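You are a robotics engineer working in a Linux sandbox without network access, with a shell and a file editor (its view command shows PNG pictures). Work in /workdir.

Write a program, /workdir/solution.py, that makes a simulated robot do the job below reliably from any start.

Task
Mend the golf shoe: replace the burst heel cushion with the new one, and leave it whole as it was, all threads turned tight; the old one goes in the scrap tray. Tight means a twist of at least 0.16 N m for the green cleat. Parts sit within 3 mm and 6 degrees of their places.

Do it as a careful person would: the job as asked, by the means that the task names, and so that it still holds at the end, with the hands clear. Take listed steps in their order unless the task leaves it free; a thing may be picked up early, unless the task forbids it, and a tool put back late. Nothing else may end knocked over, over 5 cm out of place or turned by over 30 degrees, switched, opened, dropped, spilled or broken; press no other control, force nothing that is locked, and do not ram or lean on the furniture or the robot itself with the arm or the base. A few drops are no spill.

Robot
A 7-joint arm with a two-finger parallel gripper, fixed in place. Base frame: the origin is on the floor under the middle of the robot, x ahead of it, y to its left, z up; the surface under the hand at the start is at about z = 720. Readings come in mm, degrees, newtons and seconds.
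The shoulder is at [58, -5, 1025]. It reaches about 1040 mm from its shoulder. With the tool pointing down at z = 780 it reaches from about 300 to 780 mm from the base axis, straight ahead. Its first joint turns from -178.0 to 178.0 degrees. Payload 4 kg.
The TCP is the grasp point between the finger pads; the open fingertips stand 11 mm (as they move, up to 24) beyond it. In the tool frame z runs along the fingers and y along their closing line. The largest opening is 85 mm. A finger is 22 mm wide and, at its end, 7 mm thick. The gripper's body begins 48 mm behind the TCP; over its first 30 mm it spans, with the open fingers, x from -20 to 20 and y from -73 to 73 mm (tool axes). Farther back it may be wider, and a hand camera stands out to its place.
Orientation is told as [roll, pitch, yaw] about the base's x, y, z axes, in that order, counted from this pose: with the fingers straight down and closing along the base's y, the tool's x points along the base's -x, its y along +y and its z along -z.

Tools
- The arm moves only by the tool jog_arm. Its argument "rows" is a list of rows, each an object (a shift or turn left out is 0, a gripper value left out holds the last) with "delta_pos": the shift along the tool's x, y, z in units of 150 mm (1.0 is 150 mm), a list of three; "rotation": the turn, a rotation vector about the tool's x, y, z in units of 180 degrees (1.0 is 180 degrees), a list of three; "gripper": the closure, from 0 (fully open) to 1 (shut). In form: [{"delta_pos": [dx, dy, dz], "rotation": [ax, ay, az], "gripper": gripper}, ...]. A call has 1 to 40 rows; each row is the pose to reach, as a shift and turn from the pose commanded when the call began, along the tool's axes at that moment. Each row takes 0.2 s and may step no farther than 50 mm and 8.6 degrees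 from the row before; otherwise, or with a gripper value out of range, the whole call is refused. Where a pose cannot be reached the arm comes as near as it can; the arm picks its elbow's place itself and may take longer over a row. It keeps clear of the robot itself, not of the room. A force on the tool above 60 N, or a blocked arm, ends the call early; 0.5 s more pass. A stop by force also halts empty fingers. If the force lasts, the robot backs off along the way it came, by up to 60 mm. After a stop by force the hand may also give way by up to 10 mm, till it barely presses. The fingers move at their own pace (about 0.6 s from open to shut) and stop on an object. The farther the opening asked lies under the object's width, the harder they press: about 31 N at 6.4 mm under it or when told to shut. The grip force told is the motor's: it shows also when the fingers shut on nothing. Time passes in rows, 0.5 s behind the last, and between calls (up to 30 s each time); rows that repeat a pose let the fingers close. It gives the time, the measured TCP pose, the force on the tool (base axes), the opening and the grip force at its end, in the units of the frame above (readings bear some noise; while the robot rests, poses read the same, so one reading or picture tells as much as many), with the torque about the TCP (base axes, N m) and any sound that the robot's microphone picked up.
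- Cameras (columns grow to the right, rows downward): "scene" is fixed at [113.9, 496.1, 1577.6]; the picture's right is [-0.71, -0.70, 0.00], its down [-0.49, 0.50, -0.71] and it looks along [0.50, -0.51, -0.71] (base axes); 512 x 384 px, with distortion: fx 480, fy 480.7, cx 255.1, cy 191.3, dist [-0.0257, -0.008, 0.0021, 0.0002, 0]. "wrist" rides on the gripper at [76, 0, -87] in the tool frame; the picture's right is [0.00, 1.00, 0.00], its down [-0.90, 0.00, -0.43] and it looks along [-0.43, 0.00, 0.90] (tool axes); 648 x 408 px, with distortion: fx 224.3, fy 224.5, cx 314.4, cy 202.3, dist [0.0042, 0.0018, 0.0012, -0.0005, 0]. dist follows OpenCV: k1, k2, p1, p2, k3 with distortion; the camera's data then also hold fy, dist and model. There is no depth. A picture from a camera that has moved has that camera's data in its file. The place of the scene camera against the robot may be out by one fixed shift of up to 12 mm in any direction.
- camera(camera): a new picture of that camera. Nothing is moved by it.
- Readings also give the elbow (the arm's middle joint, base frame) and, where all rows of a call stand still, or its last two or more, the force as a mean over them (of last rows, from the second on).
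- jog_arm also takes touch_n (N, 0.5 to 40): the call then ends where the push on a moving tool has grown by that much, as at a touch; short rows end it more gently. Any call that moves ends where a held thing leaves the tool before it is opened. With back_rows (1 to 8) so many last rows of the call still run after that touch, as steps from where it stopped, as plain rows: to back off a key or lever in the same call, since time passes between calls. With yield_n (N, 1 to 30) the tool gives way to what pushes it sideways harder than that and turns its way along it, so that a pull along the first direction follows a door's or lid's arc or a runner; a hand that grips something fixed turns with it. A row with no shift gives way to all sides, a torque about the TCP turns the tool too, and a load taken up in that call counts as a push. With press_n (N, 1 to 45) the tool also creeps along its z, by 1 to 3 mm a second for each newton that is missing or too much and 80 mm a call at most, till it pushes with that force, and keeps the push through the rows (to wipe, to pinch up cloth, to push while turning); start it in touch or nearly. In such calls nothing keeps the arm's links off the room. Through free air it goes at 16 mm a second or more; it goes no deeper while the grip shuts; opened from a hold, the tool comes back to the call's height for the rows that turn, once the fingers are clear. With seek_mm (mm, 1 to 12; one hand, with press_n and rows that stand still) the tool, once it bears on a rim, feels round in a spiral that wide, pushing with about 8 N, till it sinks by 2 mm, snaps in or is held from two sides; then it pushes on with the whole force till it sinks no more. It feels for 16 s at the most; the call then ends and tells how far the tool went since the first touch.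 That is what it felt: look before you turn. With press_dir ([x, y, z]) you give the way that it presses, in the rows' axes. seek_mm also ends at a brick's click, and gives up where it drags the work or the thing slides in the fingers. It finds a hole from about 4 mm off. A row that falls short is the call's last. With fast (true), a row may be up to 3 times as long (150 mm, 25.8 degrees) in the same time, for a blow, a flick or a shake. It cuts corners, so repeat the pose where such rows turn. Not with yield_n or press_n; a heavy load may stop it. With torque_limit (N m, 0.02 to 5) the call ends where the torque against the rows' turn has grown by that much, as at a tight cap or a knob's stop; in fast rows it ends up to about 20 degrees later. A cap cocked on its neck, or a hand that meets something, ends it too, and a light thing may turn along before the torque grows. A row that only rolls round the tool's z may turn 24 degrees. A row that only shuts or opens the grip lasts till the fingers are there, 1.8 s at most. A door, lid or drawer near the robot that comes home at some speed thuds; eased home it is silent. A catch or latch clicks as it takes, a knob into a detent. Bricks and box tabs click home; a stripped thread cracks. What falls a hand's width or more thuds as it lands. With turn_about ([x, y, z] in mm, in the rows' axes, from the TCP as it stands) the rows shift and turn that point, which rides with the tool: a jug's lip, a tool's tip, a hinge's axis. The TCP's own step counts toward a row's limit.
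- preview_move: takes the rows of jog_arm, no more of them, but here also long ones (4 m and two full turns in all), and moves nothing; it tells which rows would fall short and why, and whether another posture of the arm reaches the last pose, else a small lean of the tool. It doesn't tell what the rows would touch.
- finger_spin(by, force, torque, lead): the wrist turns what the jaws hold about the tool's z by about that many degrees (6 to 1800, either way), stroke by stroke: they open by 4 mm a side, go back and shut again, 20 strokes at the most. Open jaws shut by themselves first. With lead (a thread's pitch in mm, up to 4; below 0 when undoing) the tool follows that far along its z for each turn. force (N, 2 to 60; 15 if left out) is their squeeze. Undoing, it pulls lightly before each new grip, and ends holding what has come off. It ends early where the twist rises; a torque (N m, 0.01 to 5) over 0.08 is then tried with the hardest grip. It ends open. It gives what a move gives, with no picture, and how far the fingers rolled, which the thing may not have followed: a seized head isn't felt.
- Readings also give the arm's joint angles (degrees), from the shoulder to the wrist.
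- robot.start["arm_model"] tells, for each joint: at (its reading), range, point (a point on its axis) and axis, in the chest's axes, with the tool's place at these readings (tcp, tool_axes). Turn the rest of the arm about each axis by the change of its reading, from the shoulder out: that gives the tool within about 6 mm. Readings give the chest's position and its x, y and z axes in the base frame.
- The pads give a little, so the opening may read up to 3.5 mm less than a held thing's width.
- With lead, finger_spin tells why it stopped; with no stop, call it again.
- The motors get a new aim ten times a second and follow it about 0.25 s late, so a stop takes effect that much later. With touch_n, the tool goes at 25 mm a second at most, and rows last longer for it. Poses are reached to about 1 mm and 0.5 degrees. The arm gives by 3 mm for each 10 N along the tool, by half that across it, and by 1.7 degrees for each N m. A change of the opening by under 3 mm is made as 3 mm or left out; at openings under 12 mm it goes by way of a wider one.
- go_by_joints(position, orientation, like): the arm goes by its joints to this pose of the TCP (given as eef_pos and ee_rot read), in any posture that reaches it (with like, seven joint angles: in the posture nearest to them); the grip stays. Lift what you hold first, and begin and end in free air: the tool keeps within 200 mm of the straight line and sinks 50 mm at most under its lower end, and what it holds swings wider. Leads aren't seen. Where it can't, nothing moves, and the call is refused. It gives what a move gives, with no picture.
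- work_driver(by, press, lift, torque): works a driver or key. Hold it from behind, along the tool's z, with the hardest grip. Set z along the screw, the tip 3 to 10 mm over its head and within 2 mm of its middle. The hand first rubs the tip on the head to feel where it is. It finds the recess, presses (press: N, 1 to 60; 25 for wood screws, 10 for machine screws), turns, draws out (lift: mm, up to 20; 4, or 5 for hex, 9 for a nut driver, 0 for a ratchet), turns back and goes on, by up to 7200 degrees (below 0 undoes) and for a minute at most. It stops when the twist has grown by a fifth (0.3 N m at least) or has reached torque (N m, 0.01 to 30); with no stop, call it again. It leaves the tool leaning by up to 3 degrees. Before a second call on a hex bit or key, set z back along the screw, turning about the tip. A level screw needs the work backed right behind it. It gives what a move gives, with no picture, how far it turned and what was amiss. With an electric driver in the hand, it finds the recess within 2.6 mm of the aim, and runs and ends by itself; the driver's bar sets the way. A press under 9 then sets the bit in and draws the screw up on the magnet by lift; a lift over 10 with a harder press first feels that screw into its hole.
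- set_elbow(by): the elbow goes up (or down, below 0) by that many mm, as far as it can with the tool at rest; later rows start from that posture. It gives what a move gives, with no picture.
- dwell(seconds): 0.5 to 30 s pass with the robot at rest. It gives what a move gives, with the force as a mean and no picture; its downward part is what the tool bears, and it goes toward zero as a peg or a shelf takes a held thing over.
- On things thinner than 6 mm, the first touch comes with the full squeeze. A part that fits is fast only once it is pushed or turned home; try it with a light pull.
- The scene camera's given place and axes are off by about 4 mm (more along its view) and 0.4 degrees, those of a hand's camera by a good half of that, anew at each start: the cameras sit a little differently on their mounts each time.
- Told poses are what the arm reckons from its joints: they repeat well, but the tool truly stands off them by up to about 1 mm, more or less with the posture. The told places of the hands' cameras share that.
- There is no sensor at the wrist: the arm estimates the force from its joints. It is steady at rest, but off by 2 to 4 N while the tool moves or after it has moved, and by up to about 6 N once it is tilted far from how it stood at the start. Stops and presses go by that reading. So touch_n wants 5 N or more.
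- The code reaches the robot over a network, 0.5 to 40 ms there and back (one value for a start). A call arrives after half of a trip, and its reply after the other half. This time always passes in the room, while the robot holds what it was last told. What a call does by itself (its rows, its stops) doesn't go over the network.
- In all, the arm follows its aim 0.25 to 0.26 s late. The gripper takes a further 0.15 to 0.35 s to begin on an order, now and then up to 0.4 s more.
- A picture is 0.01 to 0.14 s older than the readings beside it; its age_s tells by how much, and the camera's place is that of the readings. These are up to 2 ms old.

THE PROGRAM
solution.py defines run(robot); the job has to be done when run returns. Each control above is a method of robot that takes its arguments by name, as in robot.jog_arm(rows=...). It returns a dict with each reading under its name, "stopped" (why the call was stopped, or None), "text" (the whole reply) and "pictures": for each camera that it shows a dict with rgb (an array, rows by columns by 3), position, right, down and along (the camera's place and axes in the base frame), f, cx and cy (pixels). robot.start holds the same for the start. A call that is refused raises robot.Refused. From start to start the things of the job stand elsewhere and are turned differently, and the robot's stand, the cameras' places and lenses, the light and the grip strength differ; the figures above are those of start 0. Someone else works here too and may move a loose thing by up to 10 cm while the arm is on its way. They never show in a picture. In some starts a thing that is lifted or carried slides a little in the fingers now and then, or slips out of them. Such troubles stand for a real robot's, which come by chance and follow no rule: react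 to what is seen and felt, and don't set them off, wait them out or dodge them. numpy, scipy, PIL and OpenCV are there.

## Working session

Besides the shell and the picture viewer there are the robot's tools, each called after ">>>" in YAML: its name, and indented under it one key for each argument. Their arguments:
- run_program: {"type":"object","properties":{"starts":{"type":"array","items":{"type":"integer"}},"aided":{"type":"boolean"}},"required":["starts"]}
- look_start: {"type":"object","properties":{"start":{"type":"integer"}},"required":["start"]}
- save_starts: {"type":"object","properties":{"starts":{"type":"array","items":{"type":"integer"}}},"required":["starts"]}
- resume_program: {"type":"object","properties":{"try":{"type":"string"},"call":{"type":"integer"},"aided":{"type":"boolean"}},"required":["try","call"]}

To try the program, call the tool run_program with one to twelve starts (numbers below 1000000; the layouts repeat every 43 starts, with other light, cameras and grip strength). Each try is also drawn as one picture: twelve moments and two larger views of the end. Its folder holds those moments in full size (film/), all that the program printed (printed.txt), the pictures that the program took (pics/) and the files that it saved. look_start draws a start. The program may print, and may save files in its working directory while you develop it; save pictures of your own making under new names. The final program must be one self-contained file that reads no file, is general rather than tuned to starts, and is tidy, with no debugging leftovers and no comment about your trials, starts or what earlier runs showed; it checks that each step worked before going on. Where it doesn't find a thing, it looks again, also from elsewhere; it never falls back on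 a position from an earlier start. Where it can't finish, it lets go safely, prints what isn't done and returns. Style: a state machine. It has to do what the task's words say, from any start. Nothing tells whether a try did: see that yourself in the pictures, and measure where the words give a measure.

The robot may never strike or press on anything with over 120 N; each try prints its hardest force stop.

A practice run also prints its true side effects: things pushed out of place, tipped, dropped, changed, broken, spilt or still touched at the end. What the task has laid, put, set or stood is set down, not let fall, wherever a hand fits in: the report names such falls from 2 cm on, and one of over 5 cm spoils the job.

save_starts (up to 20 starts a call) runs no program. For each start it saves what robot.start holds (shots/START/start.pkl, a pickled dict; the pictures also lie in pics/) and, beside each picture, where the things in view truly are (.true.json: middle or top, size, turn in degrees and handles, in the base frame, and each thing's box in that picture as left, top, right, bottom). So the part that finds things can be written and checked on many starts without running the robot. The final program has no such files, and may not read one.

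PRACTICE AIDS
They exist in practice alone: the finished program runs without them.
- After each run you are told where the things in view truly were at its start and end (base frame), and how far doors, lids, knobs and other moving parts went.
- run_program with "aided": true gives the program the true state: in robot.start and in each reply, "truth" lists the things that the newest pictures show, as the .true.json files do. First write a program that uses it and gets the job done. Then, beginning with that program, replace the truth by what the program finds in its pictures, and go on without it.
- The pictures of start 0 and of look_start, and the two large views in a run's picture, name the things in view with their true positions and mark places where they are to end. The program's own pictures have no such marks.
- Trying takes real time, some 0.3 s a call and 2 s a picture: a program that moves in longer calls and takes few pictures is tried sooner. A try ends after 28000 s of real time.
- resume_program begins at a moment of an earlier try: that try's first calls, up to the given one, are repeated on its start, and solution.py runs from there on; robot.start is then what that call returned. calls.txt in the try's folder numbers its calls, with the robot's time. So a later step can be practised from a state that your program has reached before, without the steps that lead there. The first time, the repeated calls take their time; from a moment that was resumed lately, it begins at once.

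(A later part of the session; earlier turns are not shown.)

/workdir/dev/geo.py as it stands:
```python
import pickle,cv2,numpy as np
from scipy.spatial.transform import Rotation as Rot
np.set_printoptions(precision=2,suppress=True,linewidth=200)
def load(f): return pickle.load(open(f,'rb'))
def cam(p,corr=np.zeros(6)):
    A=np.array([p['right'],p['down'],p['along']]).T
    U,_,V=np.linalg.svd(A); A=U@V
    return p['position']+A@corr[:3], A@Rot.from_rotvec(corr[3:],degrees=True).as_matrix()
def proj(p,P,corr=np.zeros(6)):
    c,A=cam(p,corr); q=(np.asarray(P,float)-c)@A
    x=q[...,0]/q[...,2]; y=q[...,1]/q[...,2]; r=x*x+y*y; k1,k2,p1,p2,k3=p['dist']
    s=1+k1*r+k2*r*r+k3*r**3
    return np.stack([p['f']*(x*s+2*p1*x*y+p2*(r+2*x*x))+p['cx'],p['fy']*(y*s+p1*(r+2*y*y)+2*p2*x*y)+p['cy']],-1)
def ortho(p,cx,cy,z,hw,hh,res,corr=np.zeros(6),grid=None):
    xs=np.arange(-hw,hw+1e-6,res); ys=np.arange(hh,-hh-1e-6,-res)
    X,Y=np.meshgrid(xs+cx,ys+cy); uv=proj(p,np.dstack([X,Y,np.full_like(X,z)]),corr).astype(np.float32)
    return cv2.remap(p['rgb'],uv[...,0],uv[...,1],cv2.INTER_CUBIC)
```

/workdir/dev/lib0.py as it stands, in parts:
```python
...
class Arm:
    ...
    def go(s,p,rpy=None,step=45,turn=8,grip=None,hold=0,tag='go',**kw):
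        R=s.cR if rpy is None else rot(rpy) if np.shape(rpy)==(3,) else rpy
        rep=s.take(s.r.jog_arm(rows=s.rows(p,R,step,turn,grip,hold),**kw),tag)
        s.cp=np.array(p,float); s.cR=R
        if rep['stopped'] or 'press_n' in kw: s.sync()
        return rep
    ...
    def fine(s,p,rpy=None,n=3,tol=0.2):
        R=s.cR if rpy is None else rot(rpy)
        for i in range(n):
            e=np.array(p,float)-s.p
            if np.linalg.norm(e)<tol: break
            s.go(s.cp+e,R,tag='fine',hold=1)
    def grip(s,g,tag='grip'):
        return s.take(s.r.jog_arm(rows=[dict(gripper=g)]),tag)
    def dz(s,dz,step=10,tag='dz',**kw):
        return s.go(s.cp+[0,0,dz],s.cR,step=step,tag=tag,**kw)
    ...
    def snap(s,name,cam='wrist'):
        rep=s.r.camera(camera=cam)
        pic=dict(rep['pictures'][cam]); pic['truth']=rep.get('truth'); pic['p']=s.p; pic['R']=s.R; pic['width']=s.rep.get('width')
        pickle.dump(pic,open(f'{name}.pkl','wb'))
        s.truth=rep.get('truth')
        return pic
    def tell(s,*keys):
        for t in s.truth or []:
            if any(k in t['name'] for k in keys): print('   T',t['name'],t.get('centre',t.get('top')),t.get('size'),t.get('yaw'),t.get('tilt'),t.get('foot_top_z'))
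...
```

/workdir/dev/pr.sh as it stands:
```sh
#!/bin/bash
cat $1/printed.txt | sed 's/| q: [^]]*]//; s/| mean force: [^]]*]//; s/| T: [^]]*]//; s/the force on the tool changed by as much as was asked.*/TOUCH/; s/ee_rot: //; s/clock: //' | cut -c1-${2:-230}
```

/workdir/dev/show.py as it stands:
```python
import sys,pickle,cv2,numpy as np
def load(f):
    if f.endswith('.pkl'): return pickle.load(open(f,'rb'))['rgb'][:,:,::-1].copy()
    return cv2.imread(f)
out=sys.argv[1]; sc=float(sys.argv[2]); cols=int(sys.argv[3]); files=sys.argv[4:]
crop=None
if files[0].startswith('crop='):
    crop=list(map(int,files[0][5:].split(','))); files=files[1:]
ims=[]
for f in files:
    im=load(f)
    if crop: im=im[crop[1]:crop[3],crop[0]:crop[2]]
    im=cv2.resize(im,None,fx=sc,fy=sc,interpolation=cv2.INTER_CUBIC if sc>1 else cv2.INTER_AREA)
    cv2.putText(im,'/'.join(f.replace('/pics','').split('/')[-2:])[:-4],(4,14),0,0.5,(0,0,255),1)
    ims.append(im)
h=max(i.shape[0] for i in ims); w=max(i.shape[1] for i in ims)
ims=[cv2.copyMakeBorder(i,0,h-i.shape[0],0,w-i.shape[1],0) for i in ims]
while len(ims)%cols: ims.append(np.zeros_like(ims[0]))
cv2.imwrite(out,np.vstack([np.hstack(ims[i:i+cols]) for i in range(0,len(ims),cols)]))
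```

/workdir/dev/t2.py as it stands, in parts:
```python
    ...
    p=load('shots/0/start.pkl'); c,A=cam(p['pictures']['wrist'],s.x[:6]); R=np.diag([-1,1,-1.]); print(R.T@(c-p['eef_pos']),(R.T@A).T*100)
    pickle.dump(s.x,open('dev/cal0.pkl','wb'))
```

View /tmp/b.png

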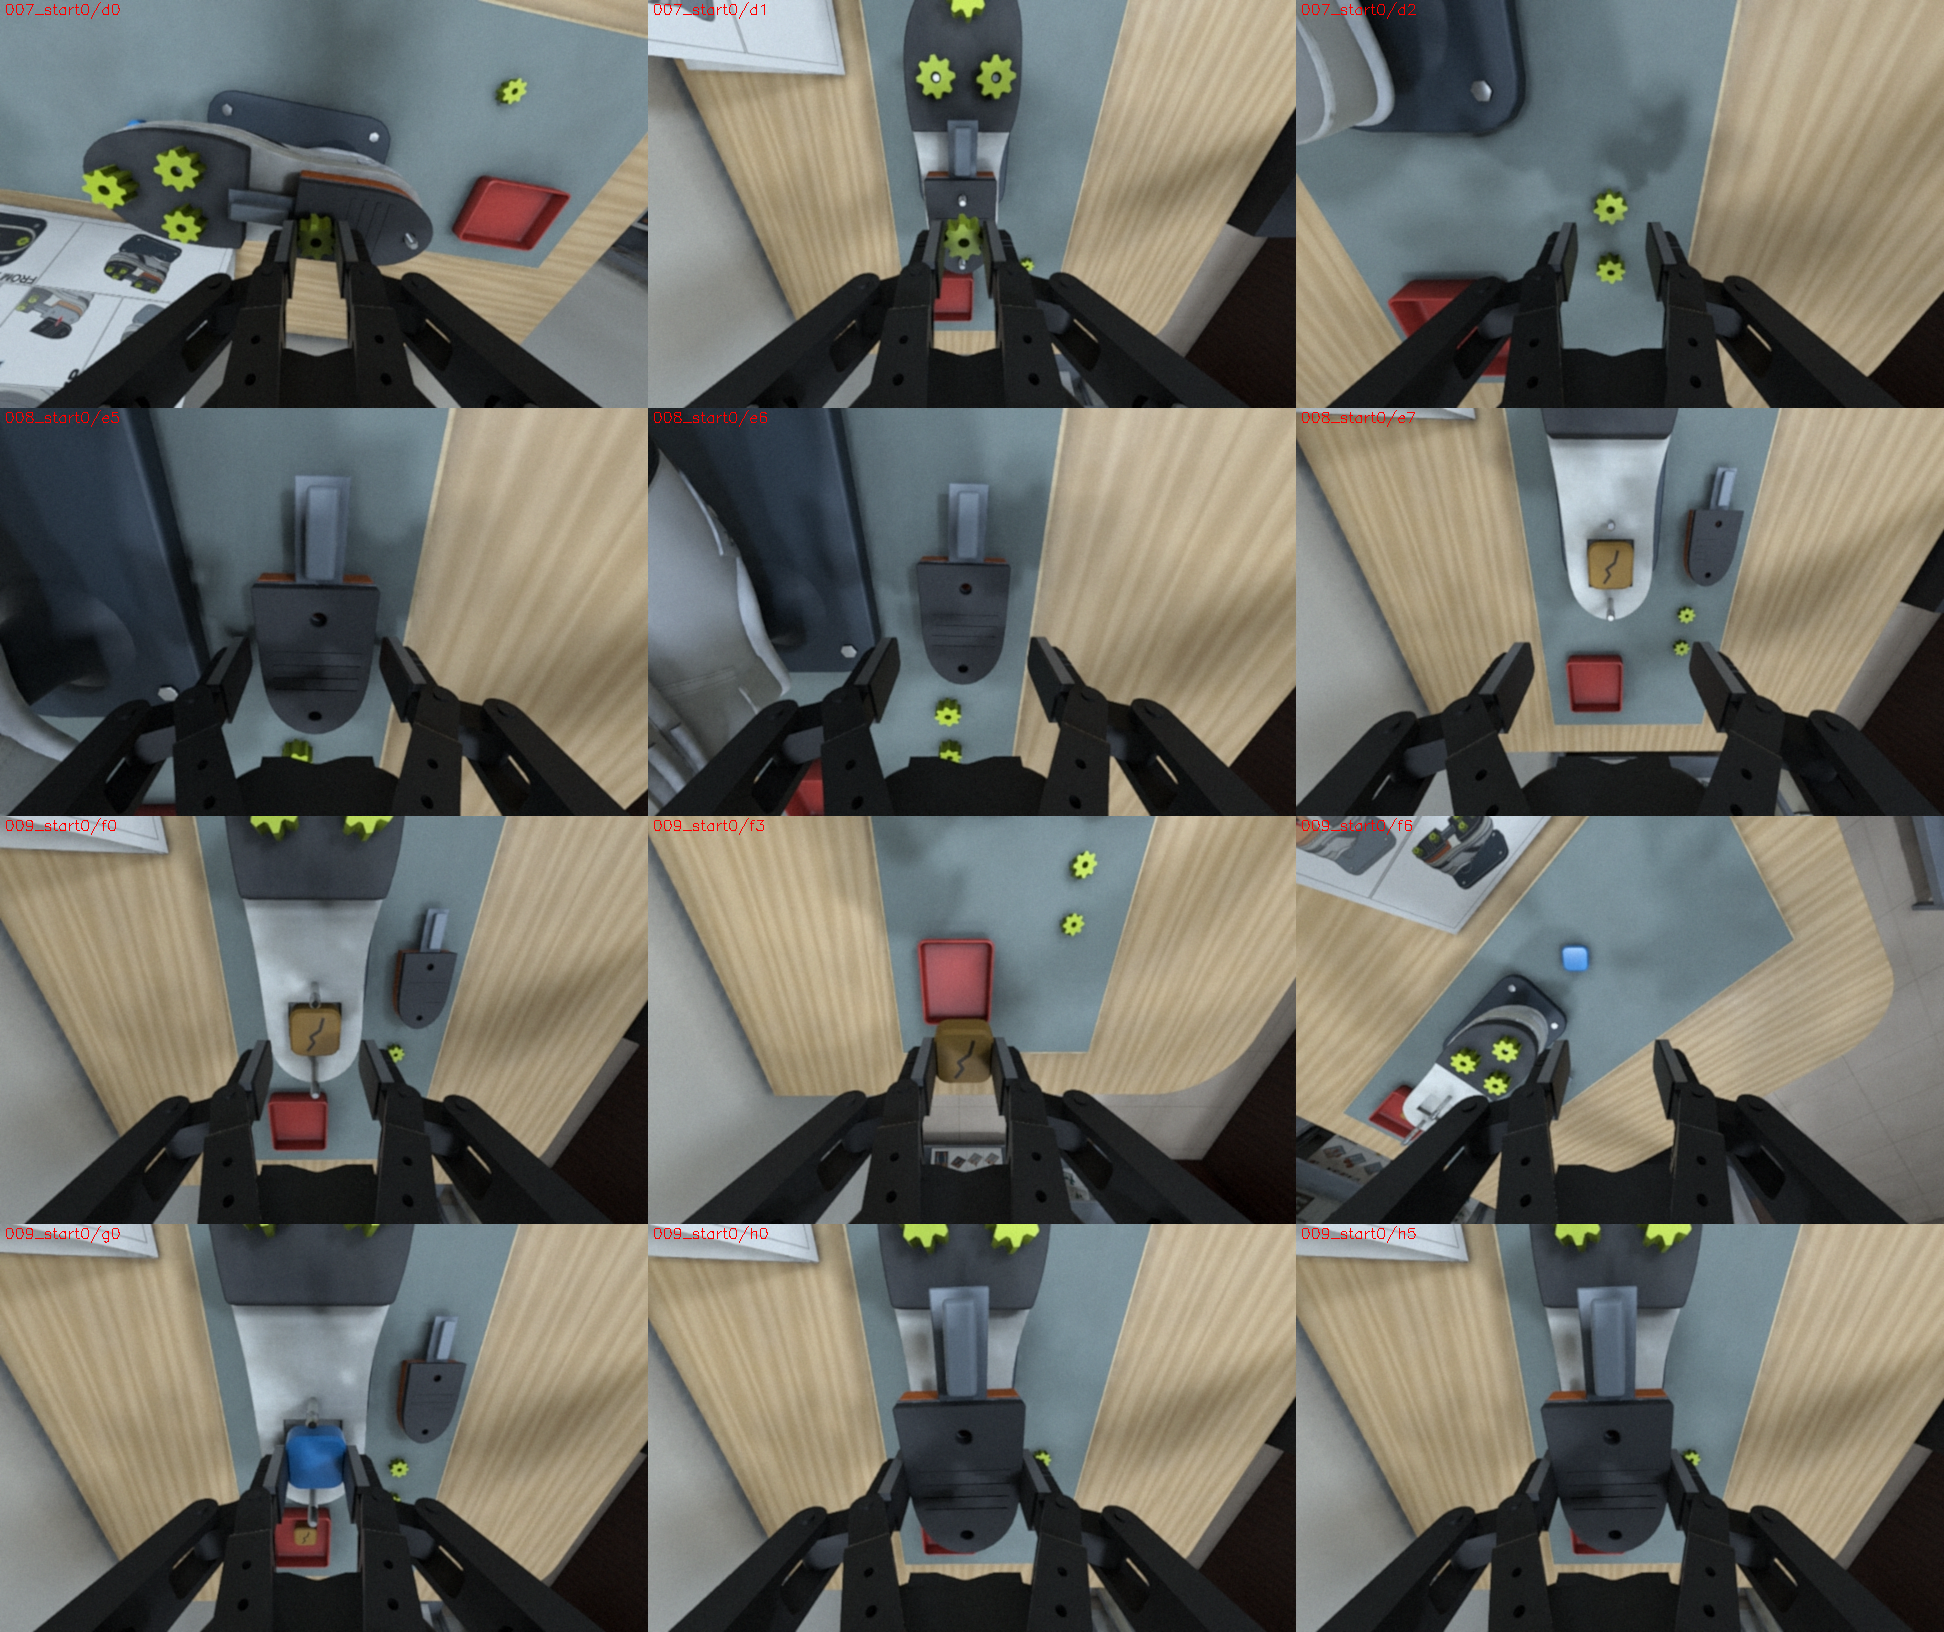

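```bash
cd /workdir; sed -n 76,90p runs/007_start0/calls.txt | cut -c1-200; python3 - <<'E'
import sys; sys.path.insert(0,'dev')
from geo import *
p=load('runs/010_start3/k2.pkl')
for k in p:
    if k not in('rgb','truth'): print(k,repr(p[k]) if not isinstance(p[k],np.ndarray) else [float(x) for x in p[k].ravel()])
for t in p['truth']: print(t)
E
dev/pr.sh runs/007_start0 200 | head -40
```

```text
76 288.6 s jog_arm
77 289.9 s jog_arm
78 290.0 s camera
79 291.3 s jog_arm
80 292.7 s jog_arm
81 292.7 s camera
82 293.4 s jog_arm
83 293.4 s camera
84 294.1 s jog_arm
85 295.2 s jog_arm
86 296.9 s jog_arm
87 296.9 s camera
88 298.6 s jog_arm
89 298.6 s camera
90 300.1 s jog_arm
position [707.5, -143.8, 1035.3]
right [0.0002, -1.0, -0.0006]
down [-0.9023, -0.0004, 0.4311]
along [-0.4311, 0.0004, -0.9023]
f 224.3
cx 314.4
cy 202.3
fy 224.5
dist [0.0042, 0.0018, 0.0012, -0.0005, 0.0]
model 'radial'
age_s 0.038
p [633.9, -144.5, 947.7]
R [1.0, -1.224644933904086e-16, 2.1374107967584444e-19, -1.224646799147353e-16, -0.9999984769132877, 0.0017453283658983088, 0.0, -0.0017453283658983088, -0.9999984769132877]
width 85.2
{'name': 'new cushion', 'centre': [669.0, -320.0, 738.0], 'size': [36.0, 34.0, 16.0], 'yaw': 36.0, 'tilt': 0, 'foot_top_z': [730.0, 746.0]}
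{'name': 'orange heel wedge', 'centre': [634.0, -84.0, 868.0], 'size': [93.0, 58.0, 14.0], 'yaw': -90.0, 'tilt': 0, 'foot_top_z': [861.0, 875.0]}
{'name': 'grey shank plate', 'centre': [634.0, -106.0, 881.0], 'size': [136.0, 58.0, 12.0], 'yaw': -90.0, 'tilt': 0, 'foot_top_z': [875.0, 887.0]}
{'name': 'black heel tread', 'centre': [634.0, -84.0, 882.0], 'size': [93.0, 58.0, 8.0], 'yaw': -90.0, 'tilt': 0, 'foot_top_z': [878.0, 886.0]}
{'name': 'green cleat', 'centre': [612.0, -200.0, 882.0], 'size': [24.0, 23.0, 12.0], 'yaw': -90.0, 'tilt': 0, 'foot_top_z': [876.0, 888.0]}
{'name': 'green cleat', 'centre': [650.0, -200.0, 882.0], 'size': [24.0, 23.0, 12.0], 'yaw': -90.0, 'tilt': 0, 'foot_top_z': [876.0, 888.0]}
{'name': 'green cleat', 'centre': [631.0, -242.0, 882.0], 'size': [24.0, 23.0, 12.0], 'yaw': -90.0, 'tilt': 0, 'foot_top_z': [876.0, 888.0]}
{'name': 'green cleat', 'centre': [633.0, -54.0, 892.0], 'size': [24.0, 23.0, 12.0], 'yaw': -90.0, 'tilt': 0, 'foot_top_z': [886.0, 898.0]}
{'name': 'green cleat', 'centre': [633.0, -116.0, 892.0], 'size': [24.0, 23.0, 12.0], 'yaw': -90.0, 'tilt': 0, 'foot_top_z': [886.0, 898.0]}
{'name': 'scrap tray', 'top': [658.0, 150.0, 734.0], 'size': [100.0, 80.0], 'yaw': -90.0}
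{'name': 'golf shoe', 'centre': [633.0, -149.0, 813.0], 'size': [233.0, 125.0, 164.0], 'yaw': -90.0, 'tilt': 0, 'foot_top_z': [730.0, 895.0]}
{'name': 'golf shoe board', 'centre': [598.0, -150.0, 725.0], 'size': [840.0, 300.0, 10.0], 'yaw': -90.0, 'tilt': 0, 'foot_top_z': [720.0, 730.0]}
{'name': 'scrap tray', 'centre': [658.0, 150.0, 742.0], 'size': [110.0, 90.0, 24.0], 'yaw': -90.0, 'tilt': 0, 'foot_top_z': [730.0, 754.0]}
{'name': 'leaflet', 'centre': [881.0, -439.0, 853.0], 'size': [420.0, 193.0, 265.0], 'yaw': -90.0, 'tilt': 0, 'foot_top_z': [720.0, 985.0]}
[spin] 272.8 | p: [632.9, 83.5, 922.1] | [0.0, -0.3, 10.3] | F: [0.7, -1.4, -1.3]  | width: 22.8 | gf: 30.9  | fingers rolled: -360.0 | strokes: 3 | stopped: it has come off its thread and is still he
   T green cleat [612.0, 0.0, 882.0] [24.0, 23.0, 12.0] -90.0 0 [876.0, 888.0]
   T green cleat [650.0, 0.0, 882.0] [24.0, 23.0, 12.0] -90.0 0 [876.0, 888.0]
   T green cleat [631.0, -42.0, 882.0] [24.0, 23.0, 12.0] -90.0 0 [876.0, 888.0]
   T green cleat [520.0, 279.0, 736.0] [24.0, 23.0, 12.0] 90.0 0 [730.0, 742.0]
   T green cleat [633.0, 83.0, 900.0] [24.0, 23.0, 12.0] 10.0 1 [894.0, 907.0]
[dz] 274.0 | p: [632.7, 84.1, 957.2] | [0.1, -0.3, 10.3] | F: [1.4, -0.8, -0.5]  | width: 22.8 | gf: 31.3  
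[go] 278.7 | p: [632.6, 83.6, 960.0] | [-0.3, 0.0, -149.9] | F: [0.5, -1.1, -0.3]  | width: 22.8 | gf: 30.8  
[go] 282.4 | p: [632.5, 84.4, 960.3] | [0.0, 0.0, 90.3] | F: [-0.7, 0.2, -0.7]  | width: 22.8 | gf: 30.2  
[go] 283.7 | p: [519.6, 220.2, 960.7] | [-0.1, 0.0, 90.2] | F: [0.4, -0.6, -0.9]  | width: 22.8 | gf: 30.5  
[go] 285.2 | p: [519.6, 220.3, 775.1] | [0.0, -0.1, 90.2] | F: [-0.4, -0.3, 0.1]  | width: 22.8 | gf: 30.3  
[dz] 287.5 | p: [519.9, 220.5, 758.4] | [0.0, 0.0, 90.2] | F: [0.2, -0.8, 0.2]  | width: 22.8 | gf: 30.9  | stopped in row 9: TOUCH
[grip] 288.6 | p: [519.9, 220.5, 758.4] | [0.0, 0.0, 90.2] | F: [0.4, -0.8, -0.4]   | width: 40.0 | gf: 0.1  
[dz] 289.9 | p: [519.3, 220.0, 798.6] | [0.0, -0.1, 90.2] | F: [1.5, -0.8, -0.4]  | width: 40.0 | gf: 0.0  
[go] 291.3 | p: [519.6, 219.2, 960.2] | [-0.3, -0.1, 90.2] | F: [-0.3, -1.0, 0.5]  | width: 85.2 | gf: 0.1  
[go] 292.7 | p: [632.5, 144.7, 949.3] | [0.2, -0.1, 90.1] | F: [0.8, -0.9, -0.2]  | width: 85.2 | gf: 0.1  
[go] 293.4 | p: [632.3, 115.9, 929.3] | [0.2, -0.2, 90.1] | F: [0.2, 0.4, -0.4]  | width: 85.2 | gf: 0.1  
[go] 294.1 | p: [632.8, 107.2, 914.0] | [0.2, -0.1, 90.1] | F: [0.1, -1.6, -1.3]  | width: 85.2 | gf: 0.1  
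[grip] 295.2 | p: [632.7, 107.1, 914.5] | [0.2, -0.1, 90.1] | F: [0.0, -1.0, -0.7]   | width: 72.4 | gf: 0.1  
[go] 296.9 | p: [633.2, 107.6, 884.2] | [0.2, -0.1, 90.1] | F: [0.2, -1.3, 0.4]  | width: 72.4 | gf: 0.1  
[grip] 298.6 | p: [633.3, 107.5, 884.9] | [0.2, -0.1, 90.1] | F: [-0.3, -1.3, -0.3]   | width: 57.2 | gf: 30.6  
   T orange heel wedge [634.0, 116.0, 869.0] [93.0, 58.0, 14.0] -90.0 0 [861.0, 876.0]
   T grey shank plate [634.0, 94.0, 882.0] [136.0, 58.0, 12.0] -90.0 0 [875.0, 888.0]
   T black heel tread [634.0, 116.0, 883.0] [93.0, 58.0, 8.0] -90.0 0 [878.0, 887.0]
[dz] 300.1 | p: [633.0, 107.2, 889.4] | [0.2, -0.1, 90.1] | F: [-0.8, -1.8, -2.4]  | width: 57.2 | gf: 30.9  
   T orange heel wedge [633.0, 116.0, 873.0] [93.0, 58.0, 14.0] -90.0 0 [866.0, 880.0]
   T grey shank plate [633.0, 94.0, 886.0] [136.0, 58.0, 12.0] -90.0 0 [880.0, 892.0]
   T black heel tread [633.0, 115.0, 887.0] [93.0, 58.0, 8.0] -90.0 0 [883.0, 891.0]
[dz] 302.6 | p: [633.1, 107.6, 930.1] | [0.1, -0.1, 90.1] | F: [-1.3, -0.8, -2.7]  | width: 57.2 | gf: 0.2  
   T new cushion [642.0, -120.0, 738.0] [36.0, 34.0, 16.0] -132.0 0 [730.0, 747.0]
   T orange heel wedge [634.0, 116.0, 886.0] [93.0, 58.0, 14.0] -91.0 6 [873.0, 899.0]
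   T grey shank plate [633.0, 95.0, 901.0] [136.0, 58.0, 12.0] -91.0 6 [888.0, 915.0]
   T black heel tread [634.0, 117.0, 900.0] [93.0, 58.0, 8.0] -91.0 6 [891.0, 910.0]
```

```bash
cd /workdir; python3 - <<'E'
import sys; sys.path.insert(0,'dev')
from geo import *
corr=pickle.load(open('dev/cal0.pkl','rb'))[:6]
ims=[]
for f,z in (('runs/004_start0/a3.pkl',886),('runs/010_start0/k2.pkl',887),('runs/008_start0/e7.pkl',861)):
    p=load(f); print(p['p'])
    im=ortho(p,633,60,z,50,130,0.25,corr).copy()
    for a in range(-70,200,10):
        y=int((190-(115-a))/0.25); cv2.line(im,(0,y),(12,y),(255,0,0),1); cv2.putText(im,str(a),(14,y+4),0,.35,(255,0,0))
    for b in range(-40,50,10):
        x=int((50+b)/.25); cv2.line(im,(x,0),(x,12),(255,0,0),1)
    ims.append(im)
cv2.imwrite('/tmp/a.png',np.hstack(ims)[:,:,::-1])
E
```

```text
Traceback (most recent call last):
  File "<stdin>", line 6, in <module>
KeyError: 'p'
```

View /tmp/a.png

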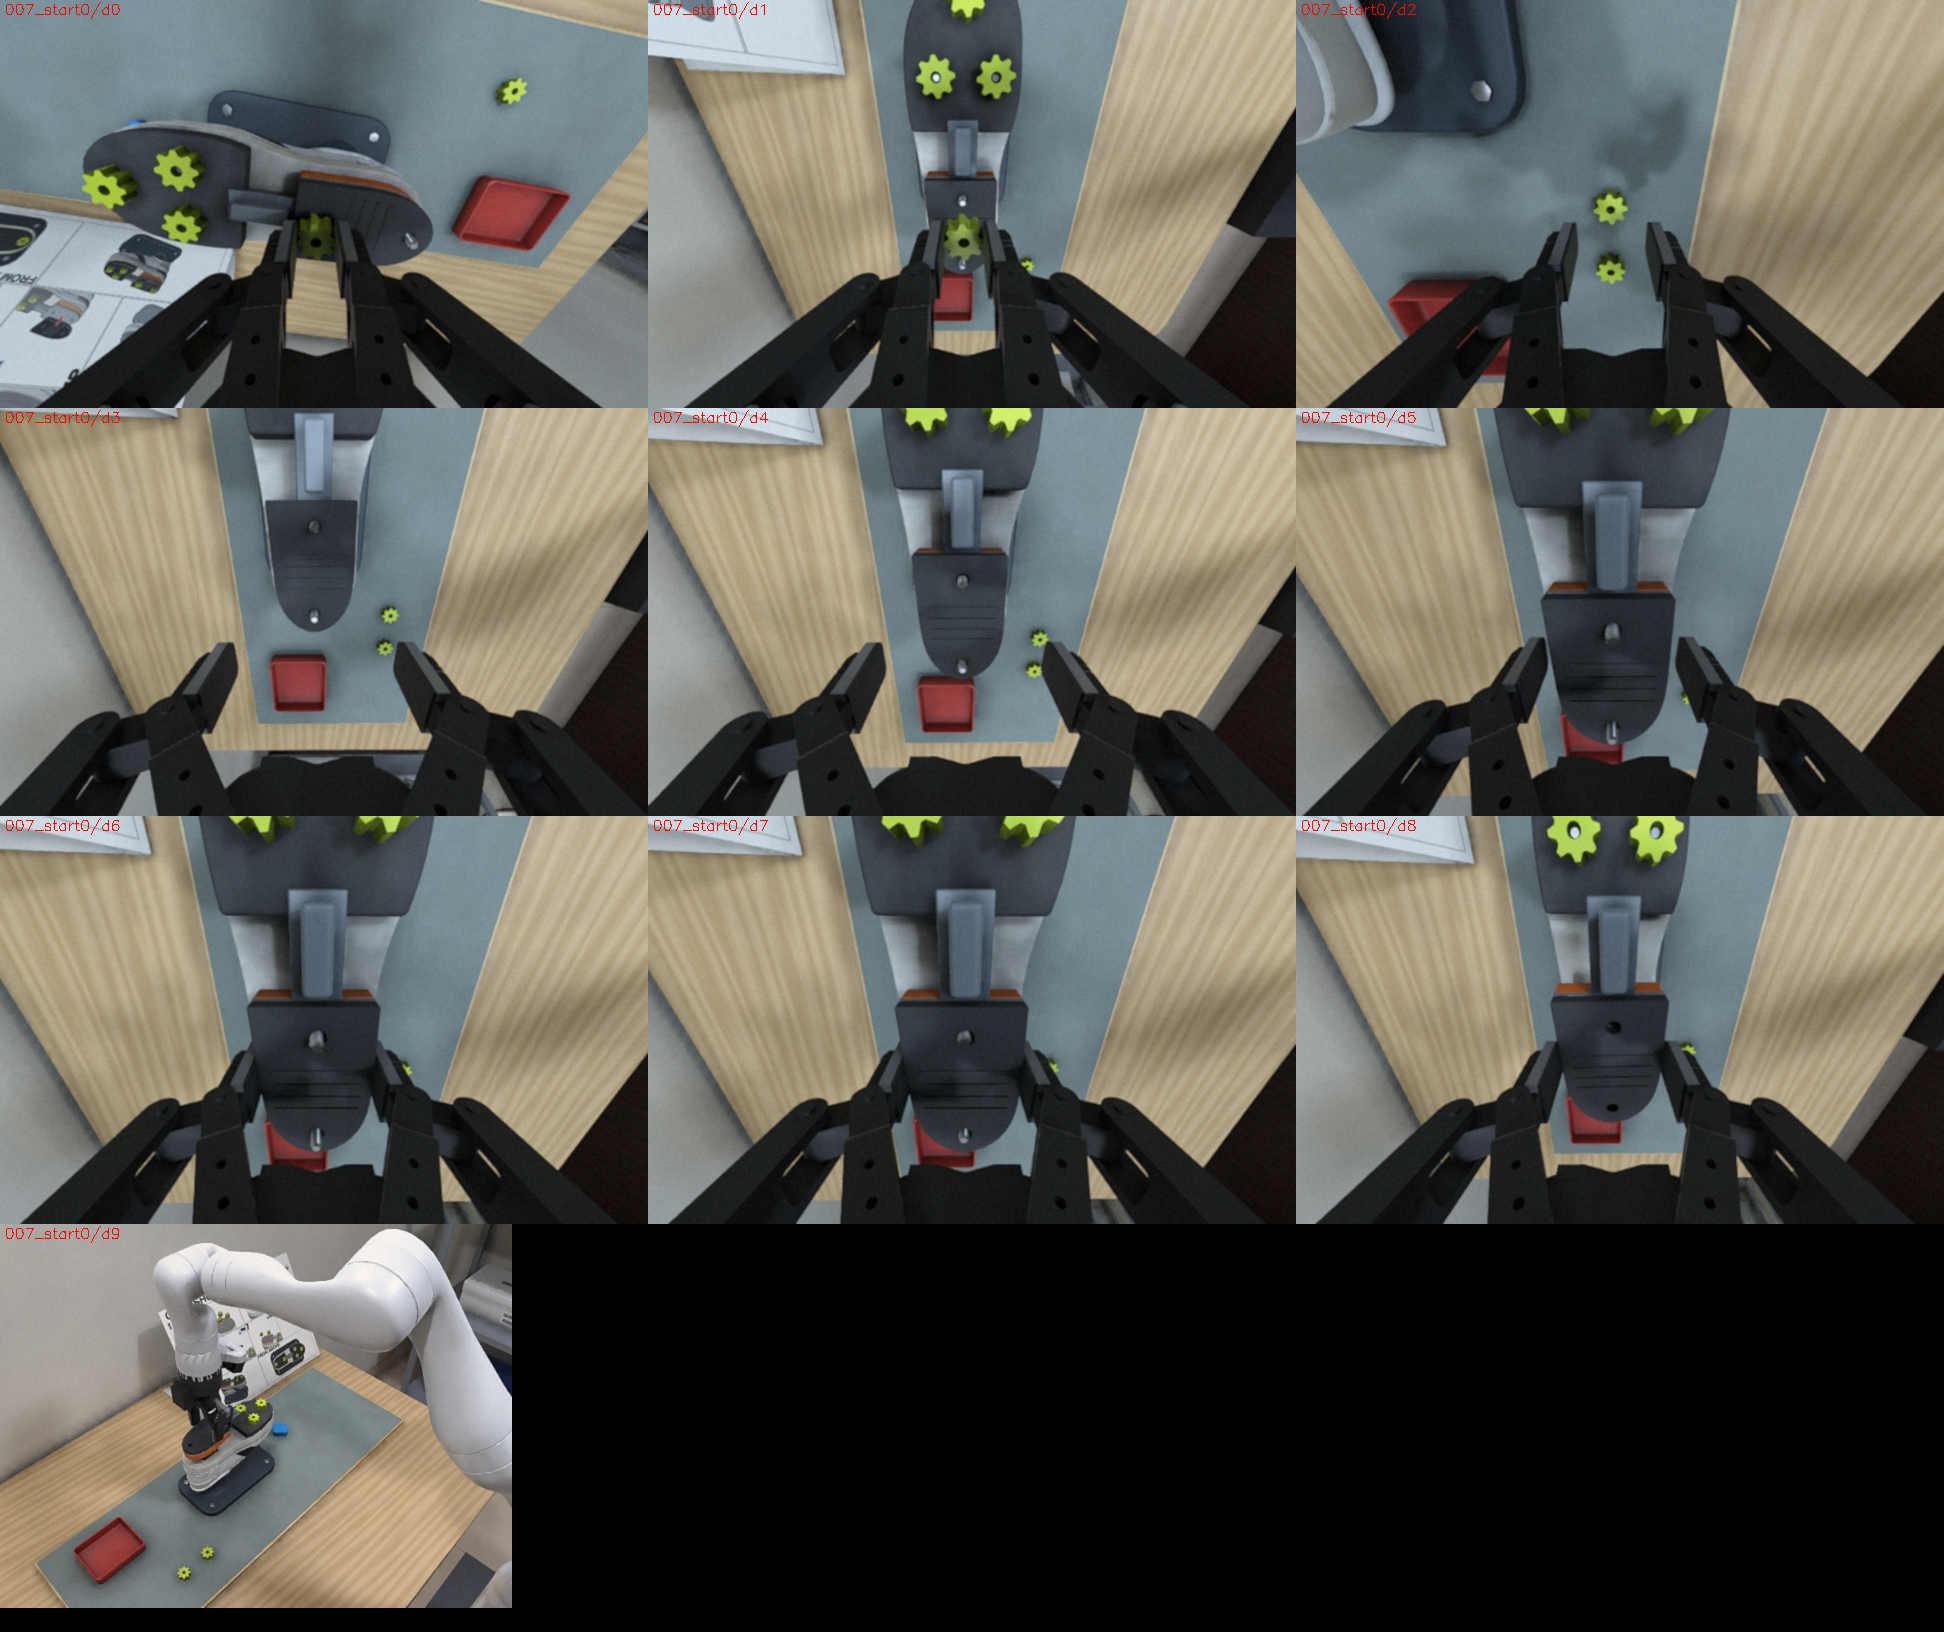

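```bash
cd /workdir; cat > dev/e2.py <<'E'
def W(w): return 1-w/85
def run(robot):
    a=Arm(robot); Y=[0,0,90]; Y2=[0,0,270]
    def views(tag,x,y,z):
        a.go([x,y+76,z+35],Y,hold=1,tag=None); a.snap(tag+'a')
        a.go([x,y+20,z+45],Y,hold=1,tag=None); a.snap(tag+'b')
    def take(tag,x,y,z,w):
        a.go([x,y,z+30],Y,grip=W(w),hold=3,tag=None); a.go([x,y,z],step=10,tag=None); a.fine([x,y,z],n=1,tol=.4); a.grip(1.0); a.snap(tag+'g'); a.tell(tag)
        a.dz(45,step=6); a.snap(tag+'h'); a.tell(tag)
    def put(tag,x,y,z,w):
        a.go([a.cp[0],a.cp[1],965],tag=None); a.go([x,y,965],tag=None); a.go([x,y,z+10],tag=None); a.dz(-14,step=3,touch_n=5); a.grip(W(w),tag=None)
        a.dz(40,tag=None,step=20); a.snap(tag+'p'); a.tell(tag); a.go([x,y+40,820],tag=None); a.snap(tag+'q'); a.go([x,y,965],tag=None)
    views('tread',633,115,890); take('tread',633.5,108,899.5,68); put('tread',505,115,752,68)
    a.go([633,115,965],tag=None); views('plate',633,95,890); take('plate',633.5,47,903.5,24); put('plate',505,-70,758,24)
    a.go([633,115,965],tag=None); views('wedge',633,115,890); take('wedge',633.5,108,884,68); put('wedge',505,-180,753,68)
    a.go([633,115,965],tag=None); views('seat',633,115,890); a.go([633,100,935],tag=None); a.snap('seatc'); a.go([583,115,935],tag=None); a.snap('seatd')
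    a.go([633,115,965],tag=None); a.go([633,50,940],[0,0,180],tag=None); a.snap('seate');  a.go([633,50,940],Y2,tag=None); a.snap('seatf'); a.snap('sc','scene')
    a.go([633,115,965],[0,0,180],tag=None); a.go([633,115,965],Y)
E
cat dev/lib0.py dev/e2.py > solution.py
```

```text
(no output)
```

>>> resume_program:
  try: "007_start0"
  call: 82
  aided: true

```text
start 0: the program ran to its end; ended at 379 s after 82 calls; force stops 0; side effects: none; picture: runs/011_start0/film.png
truly, at the start (base frame, mm): new cushion middle [642.0, -120.0, 738.0], turned -132.0 degrees; orange heel wedge middle [634.0, 116.0, 868.0], turned -90.0 degrees; grey shank plate middle [634.0, 94.0, 881.0], turned -90.0 degrees; black heel tread middle [634.0, 116.0, 882.0], turned -90.0 degrees; green cleat middle [612.0, 0.0, 882.0], turned -90.0 degrees; green cleat middle [650.0, 0.0, 882.0], turned -90.0 degrees; green cleat middle [631.0, -42.0, 882.0], turned -90.0 degrees; green cleat middle [633.0, 146.0, 892.0], turned -90.0 degrees; green cleat middle [633.0, 84.0, 892.0], turned -90.0 degrees; scrap tray top [658.0, 350.0, 734.0], turned -90.0 degrees
truly, at the end (base frame, mm): new cushion middle [642.0, -120.0, 738.0], turned -132.0 degrees; orange heel wedge middle [504.0, -173.0, 738.0], turned -90.0 degrees; grey shank plate middle [502.0, -24.0, 736.0], turned -86.0 degrees; black heel tread middle [505.0, 123.0, 734.0], turned -90.0 degrees; green cleat middle [612.0, 0.0, 882.0], turned -90.0 degrees; green cleat middle [650.0, 0.0, 882.0], turned -90.0 degrees; green cleat middle [631.0, -42.0, 882.0], turned -90.0 degrees; green cleat middle [520.0, 279.0, 736.0], turned 90.0 degrees; green cleat middle [520.0, 221.0, 736.0], turned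 90.0 degrees; burst heel cushion middle [633.0, 115.0, 864.0], turned -90.0 degrees; scrap tray top [658.0, 350.0, 734.0], turned -90.0 degrees; golf shoe middle [633.0, 51.0, 813.0], turned -90.0 degrees; golf shoe board middle [598.0, 50.0, 725.0], turned -90.0 degrees; scrap tray middle [658.0, 350.0, 742.0], turned -90.0 degrees; leaflet middle [871.0, -225.0, 853.0], turned -91.0 degrees
0]
[grip 51] clock: 322.6 | p: [633.9, 46.7, 903.8] | ee_rot: [0.0, 0.2, 89.7] | F: [1.4, -0.3, -2.3] | mean force: [0.59, -0.32, -2.29] | T: [-0.09, -0.25, -0.3] | width: 20.4 | gf: 30.9 | q: [15.8, 43.5, 21.8, 70.5, -15.7, 68.8, -84.1]
   T grey shank plate [637.0, 94.0, 898.0] [136.0, 58.0, 12.0] -91.0 37 [875.0, 920.0]
[dz 55] clock: 324.7 | p: [633.6, 46.8, 949.7] | ee_rot: [0.0, 0.2, 89.8] | F: [0.6, -0.3, -2.9] | T: [0.02, -0.17, -0.18] | width: 20.4 | gf: 30.8 | q: [15.7, 41.2, 22.4, 66.0, -14.8, 75.4, -84.9]
   T grey shank plate [637.0, 94.0, 943.0] [136.0, 58.0, 12.0] -91.0 37 [921.0, 966.0]
[dz 65] clock: 330.6 | p: [505.7, -69.6, 758.7] | ee_rot: [0.0, 0.2, 89.9] | F: [-0.6, 1.0, -1.1] | T: [-0.1, -0.46, 0.22] | width: 20.4 | gf: 30.6 | q: [2.5, 43.2, 17.2, 106.0, -21.0, 33.9, -62.3] | stopped in row 5: the force on the tool changed by as much as was asked; the commanded pose now lies on the row's line, as far along as the tool got
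   T grey shank plate [502.0, -24.0, 736.0] [136.0, 58.0, 12.0] -86.0 0 [730.0, 743.0]
[fine 82] clock: 344.4 | p: [633.8, 107.8, 884.5] | ee_rot: [0.3, -0.1, 90.0] | F: [1.1, -1.0, -0.7] | T: [0.22, -0.04, -0.04] | width: 68.0 | gf: 0.1 | q: [21.1, 45.9, 21.4, 69.4, -16.5, 67.9, -89.4]
[grip 86] clock: 346.1 | p: [633.7, 107.7, 884.3] | ee_rot: [0.3, -0.1, 90.1] | F: [1.1, -0.8, -0.9] | mean force: [0.93, -0.95, -0.81] | T: [0.18, -0.04, -0.07] | width: 57.2 | gf: 30.4 | q: [21.1, 45.9, 21.4, 69.4, -16.6, 67.9, -89.3]
   T orange heel wedge [634.0, 116.0, 869.0] [93.0, 58.0, 14.0] -90.0 0 [861.0, 876.0]
[dz 90] clock: 348.2 | p: [633.8, 107.7, 929.4] | ee_rot: [0.3, -0.1, 90.0] | F: [0.9, -0.6, -1.2] | T: [0.24, -0.07, -0.35] | width: 57.2 | gf: 30.6 | q: [21.0, 43.5, 22.0, 65.4, -15.6, 74.1, -90.2]
   T orange heel wedge [634.0, 115.0, 914.0] [93.0, 58.0, 14.0] -90.0 0 [907.0, 921.0]
[dz 100] clock: 354.1 | p: [504.0, -180.4, 753.3] | ee_rot: [0.3, -0.1, 90.0] | F: [-0.2, -0.8, 1.0] | T: [0.13, -0.06, -0.03] | width: 57.2 | gf: 30.4 | q: [-10.4, 46.3, 18.4, 99.9, -21.8, 37.7, -48.9] | stopped in row 5: the force on the tool changed by as much as was asked; the commanded pose now lies on the row's line, as far along as the tool got
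   T orange heel wedge [504.0, -173.0, 738.0] [93.0, 58.0, 14.0] -90.0 0 [730.0, 745.0]
[go 128] clock: 378.8 | p: [633.1, 114.4, 964.9] | ee_rot: [-0.1, 0.1, 89.9] | F: [0.3, -0.9, -0.8] | T: [0.15, -0.19, -0.06] | width: 68.0 | gf: 0.1 | q: [21.3, 41.8, 21.5, 61.8, -14.3, 78.7, -92.2]
```

```bash
cd /workdir; R=runs/011_start0; dev/pr.sh $R 170; python3 dev/show.py /tmp/b.png 1.0 3 $R/{treadg,treadh,treadp,platea,plateb,plateg,plateh,platep,plateq,wedgea,wedgeg,wedgep}.pkl
```

```text
[fine 7] 299.3 | p: [633.4, 107.8, 899.4] | [-0.3, 0.0, 90.1] | F: [-0.5, -0.4, -0.1]  | width: 68.4 | gf: 0.0 
[grip 12] 300.9 | p: [633.5, 107.7, 899.8] | [-0.4, 0.0, 90.2] | F: [-0.6, -0.6, 0.0]   | width: 54.8 | gf: 30.5 
   T black heel tread [634.0, 116.0, 882.0] [93.0, 58.0, 8.0] -90.0 0 [878.0, 886.0]
[dz 18] 303.0 | p: [633.6, 107.8, 944.7] | [-0.4, 0.0, 90.2] | F: [0.4, -0.5, -3.0]  | width: 54.8 | gf: 30.0 
   T black heel tread [634.0, 116.0, 927.0] [93.0, 58.0, 8.0] -90.0 0 [923.0, 931.0]
[dz 32] 309.6 | p: [505.0, 114.5, 752.0] | [-0.4, 0.0, 90.2] | F: [0.8, -0.9, -1.3]  | width: 54.8 | gf: 30.8  | stopped in row 5: TOUCH
   T black heel tread [505.0, 123.0, 734.0] [93.0, 58.0, 8.0] -90.0 0 [730.0, 738.0]
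[fine 49] 321.4 | p: [633.5, 46.8, 903.7] | [0.0, 0.2, 89.8] | F: [-0.4, -0.4, -2.7]  | width: 24.4 | gf: 0.1 
[grip 51] 322.6 | p: [633.9, 46.7, 903.8] | [0.0, 0.2, 89.7] | F: [1.4, -0.3, -2.3]   | width: 20.4 | gf: 30.9 
   T grey shank plate [637.0, 94.0, 898.0] [136.0, 58.0, 12.0] -91.0 37 [875.0, 920.0]
[dz 55] 324.7 | p: [633.6, 46.8, 949.7] | [0.0, 0.2, 89.8] | F: [0.6, -0.3, -2.9]  | width: 20.4 | gf: 30.8 
   T grey shank plate [637.0, 94.0, 943.0] [136.0, 58.0, 12.0] -91.0 37 [921.0, 966.0]
[dz 65] 330.6 | p: [505.7, -69.6, 758.7] | [0.0, 0.2, 89.9] | F: [-0.6, 1.0, -1.1]  | width: 20.4 | gf: 30.6  | stopped in row 5: TOUCH
   T grey shank plate [502.0, -24.0, 736.0] [136.0, 58.0, 12.0] -86.0 0 [730.0, 743.0]
[fine 82] 344.4 | p: [633.8, 107.8, 884.5] | [0.3, -0.1, 90.0] | F: [1.1, -1.0, -0.7]  | width: 68.0 | gf: 0.1 
[grip 86] 346.1 | p: [633.7, 107.7, 884.3] | [0.3, -0.1, 90.1] | F: [1.1, -0.8, -0.9]   | width: 57.2 | gf: 30.4 
   T orange heel wedge [634.0, 116.0, 869.0] [93.0, 58.0, 14.0] -90.0 0 [861.0, 876.0]
[dz 90] 348.2 | p: [633.8, 107.7, 929.4] | [0.3, -0.1, 90.0] | F: [0.9, -0.6, -1.2]  | width: 57.2 | gf: 30.6 
   T orange heel wedge [634.0, 115.0, 914.0] [93.0, 58.0, 14.0] -90.0 0 [907.0, 921.0]
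[dz 100] 354.1 | p: [504.0, -180.4, 753.3] | [0.3, -0.1, 90.0] | F: [-0.2, -0.8, 1.0]  | width: 57.2 | gf: 30.4  | stopped in row 5: TOUCH
   T orange heel wedge [504.0, -173.0, 738.0] [93.0, 58.0, 14.0] -90.0 0 [730.0, 745.0]
[go 128] 378.8 | p: [633.1, 114.4, 964.9] | [-0.1, 0.1, 89.9] | F: [0.3, -0.9, -0.8]  | width: 68.0 | gf: 0.1 
```

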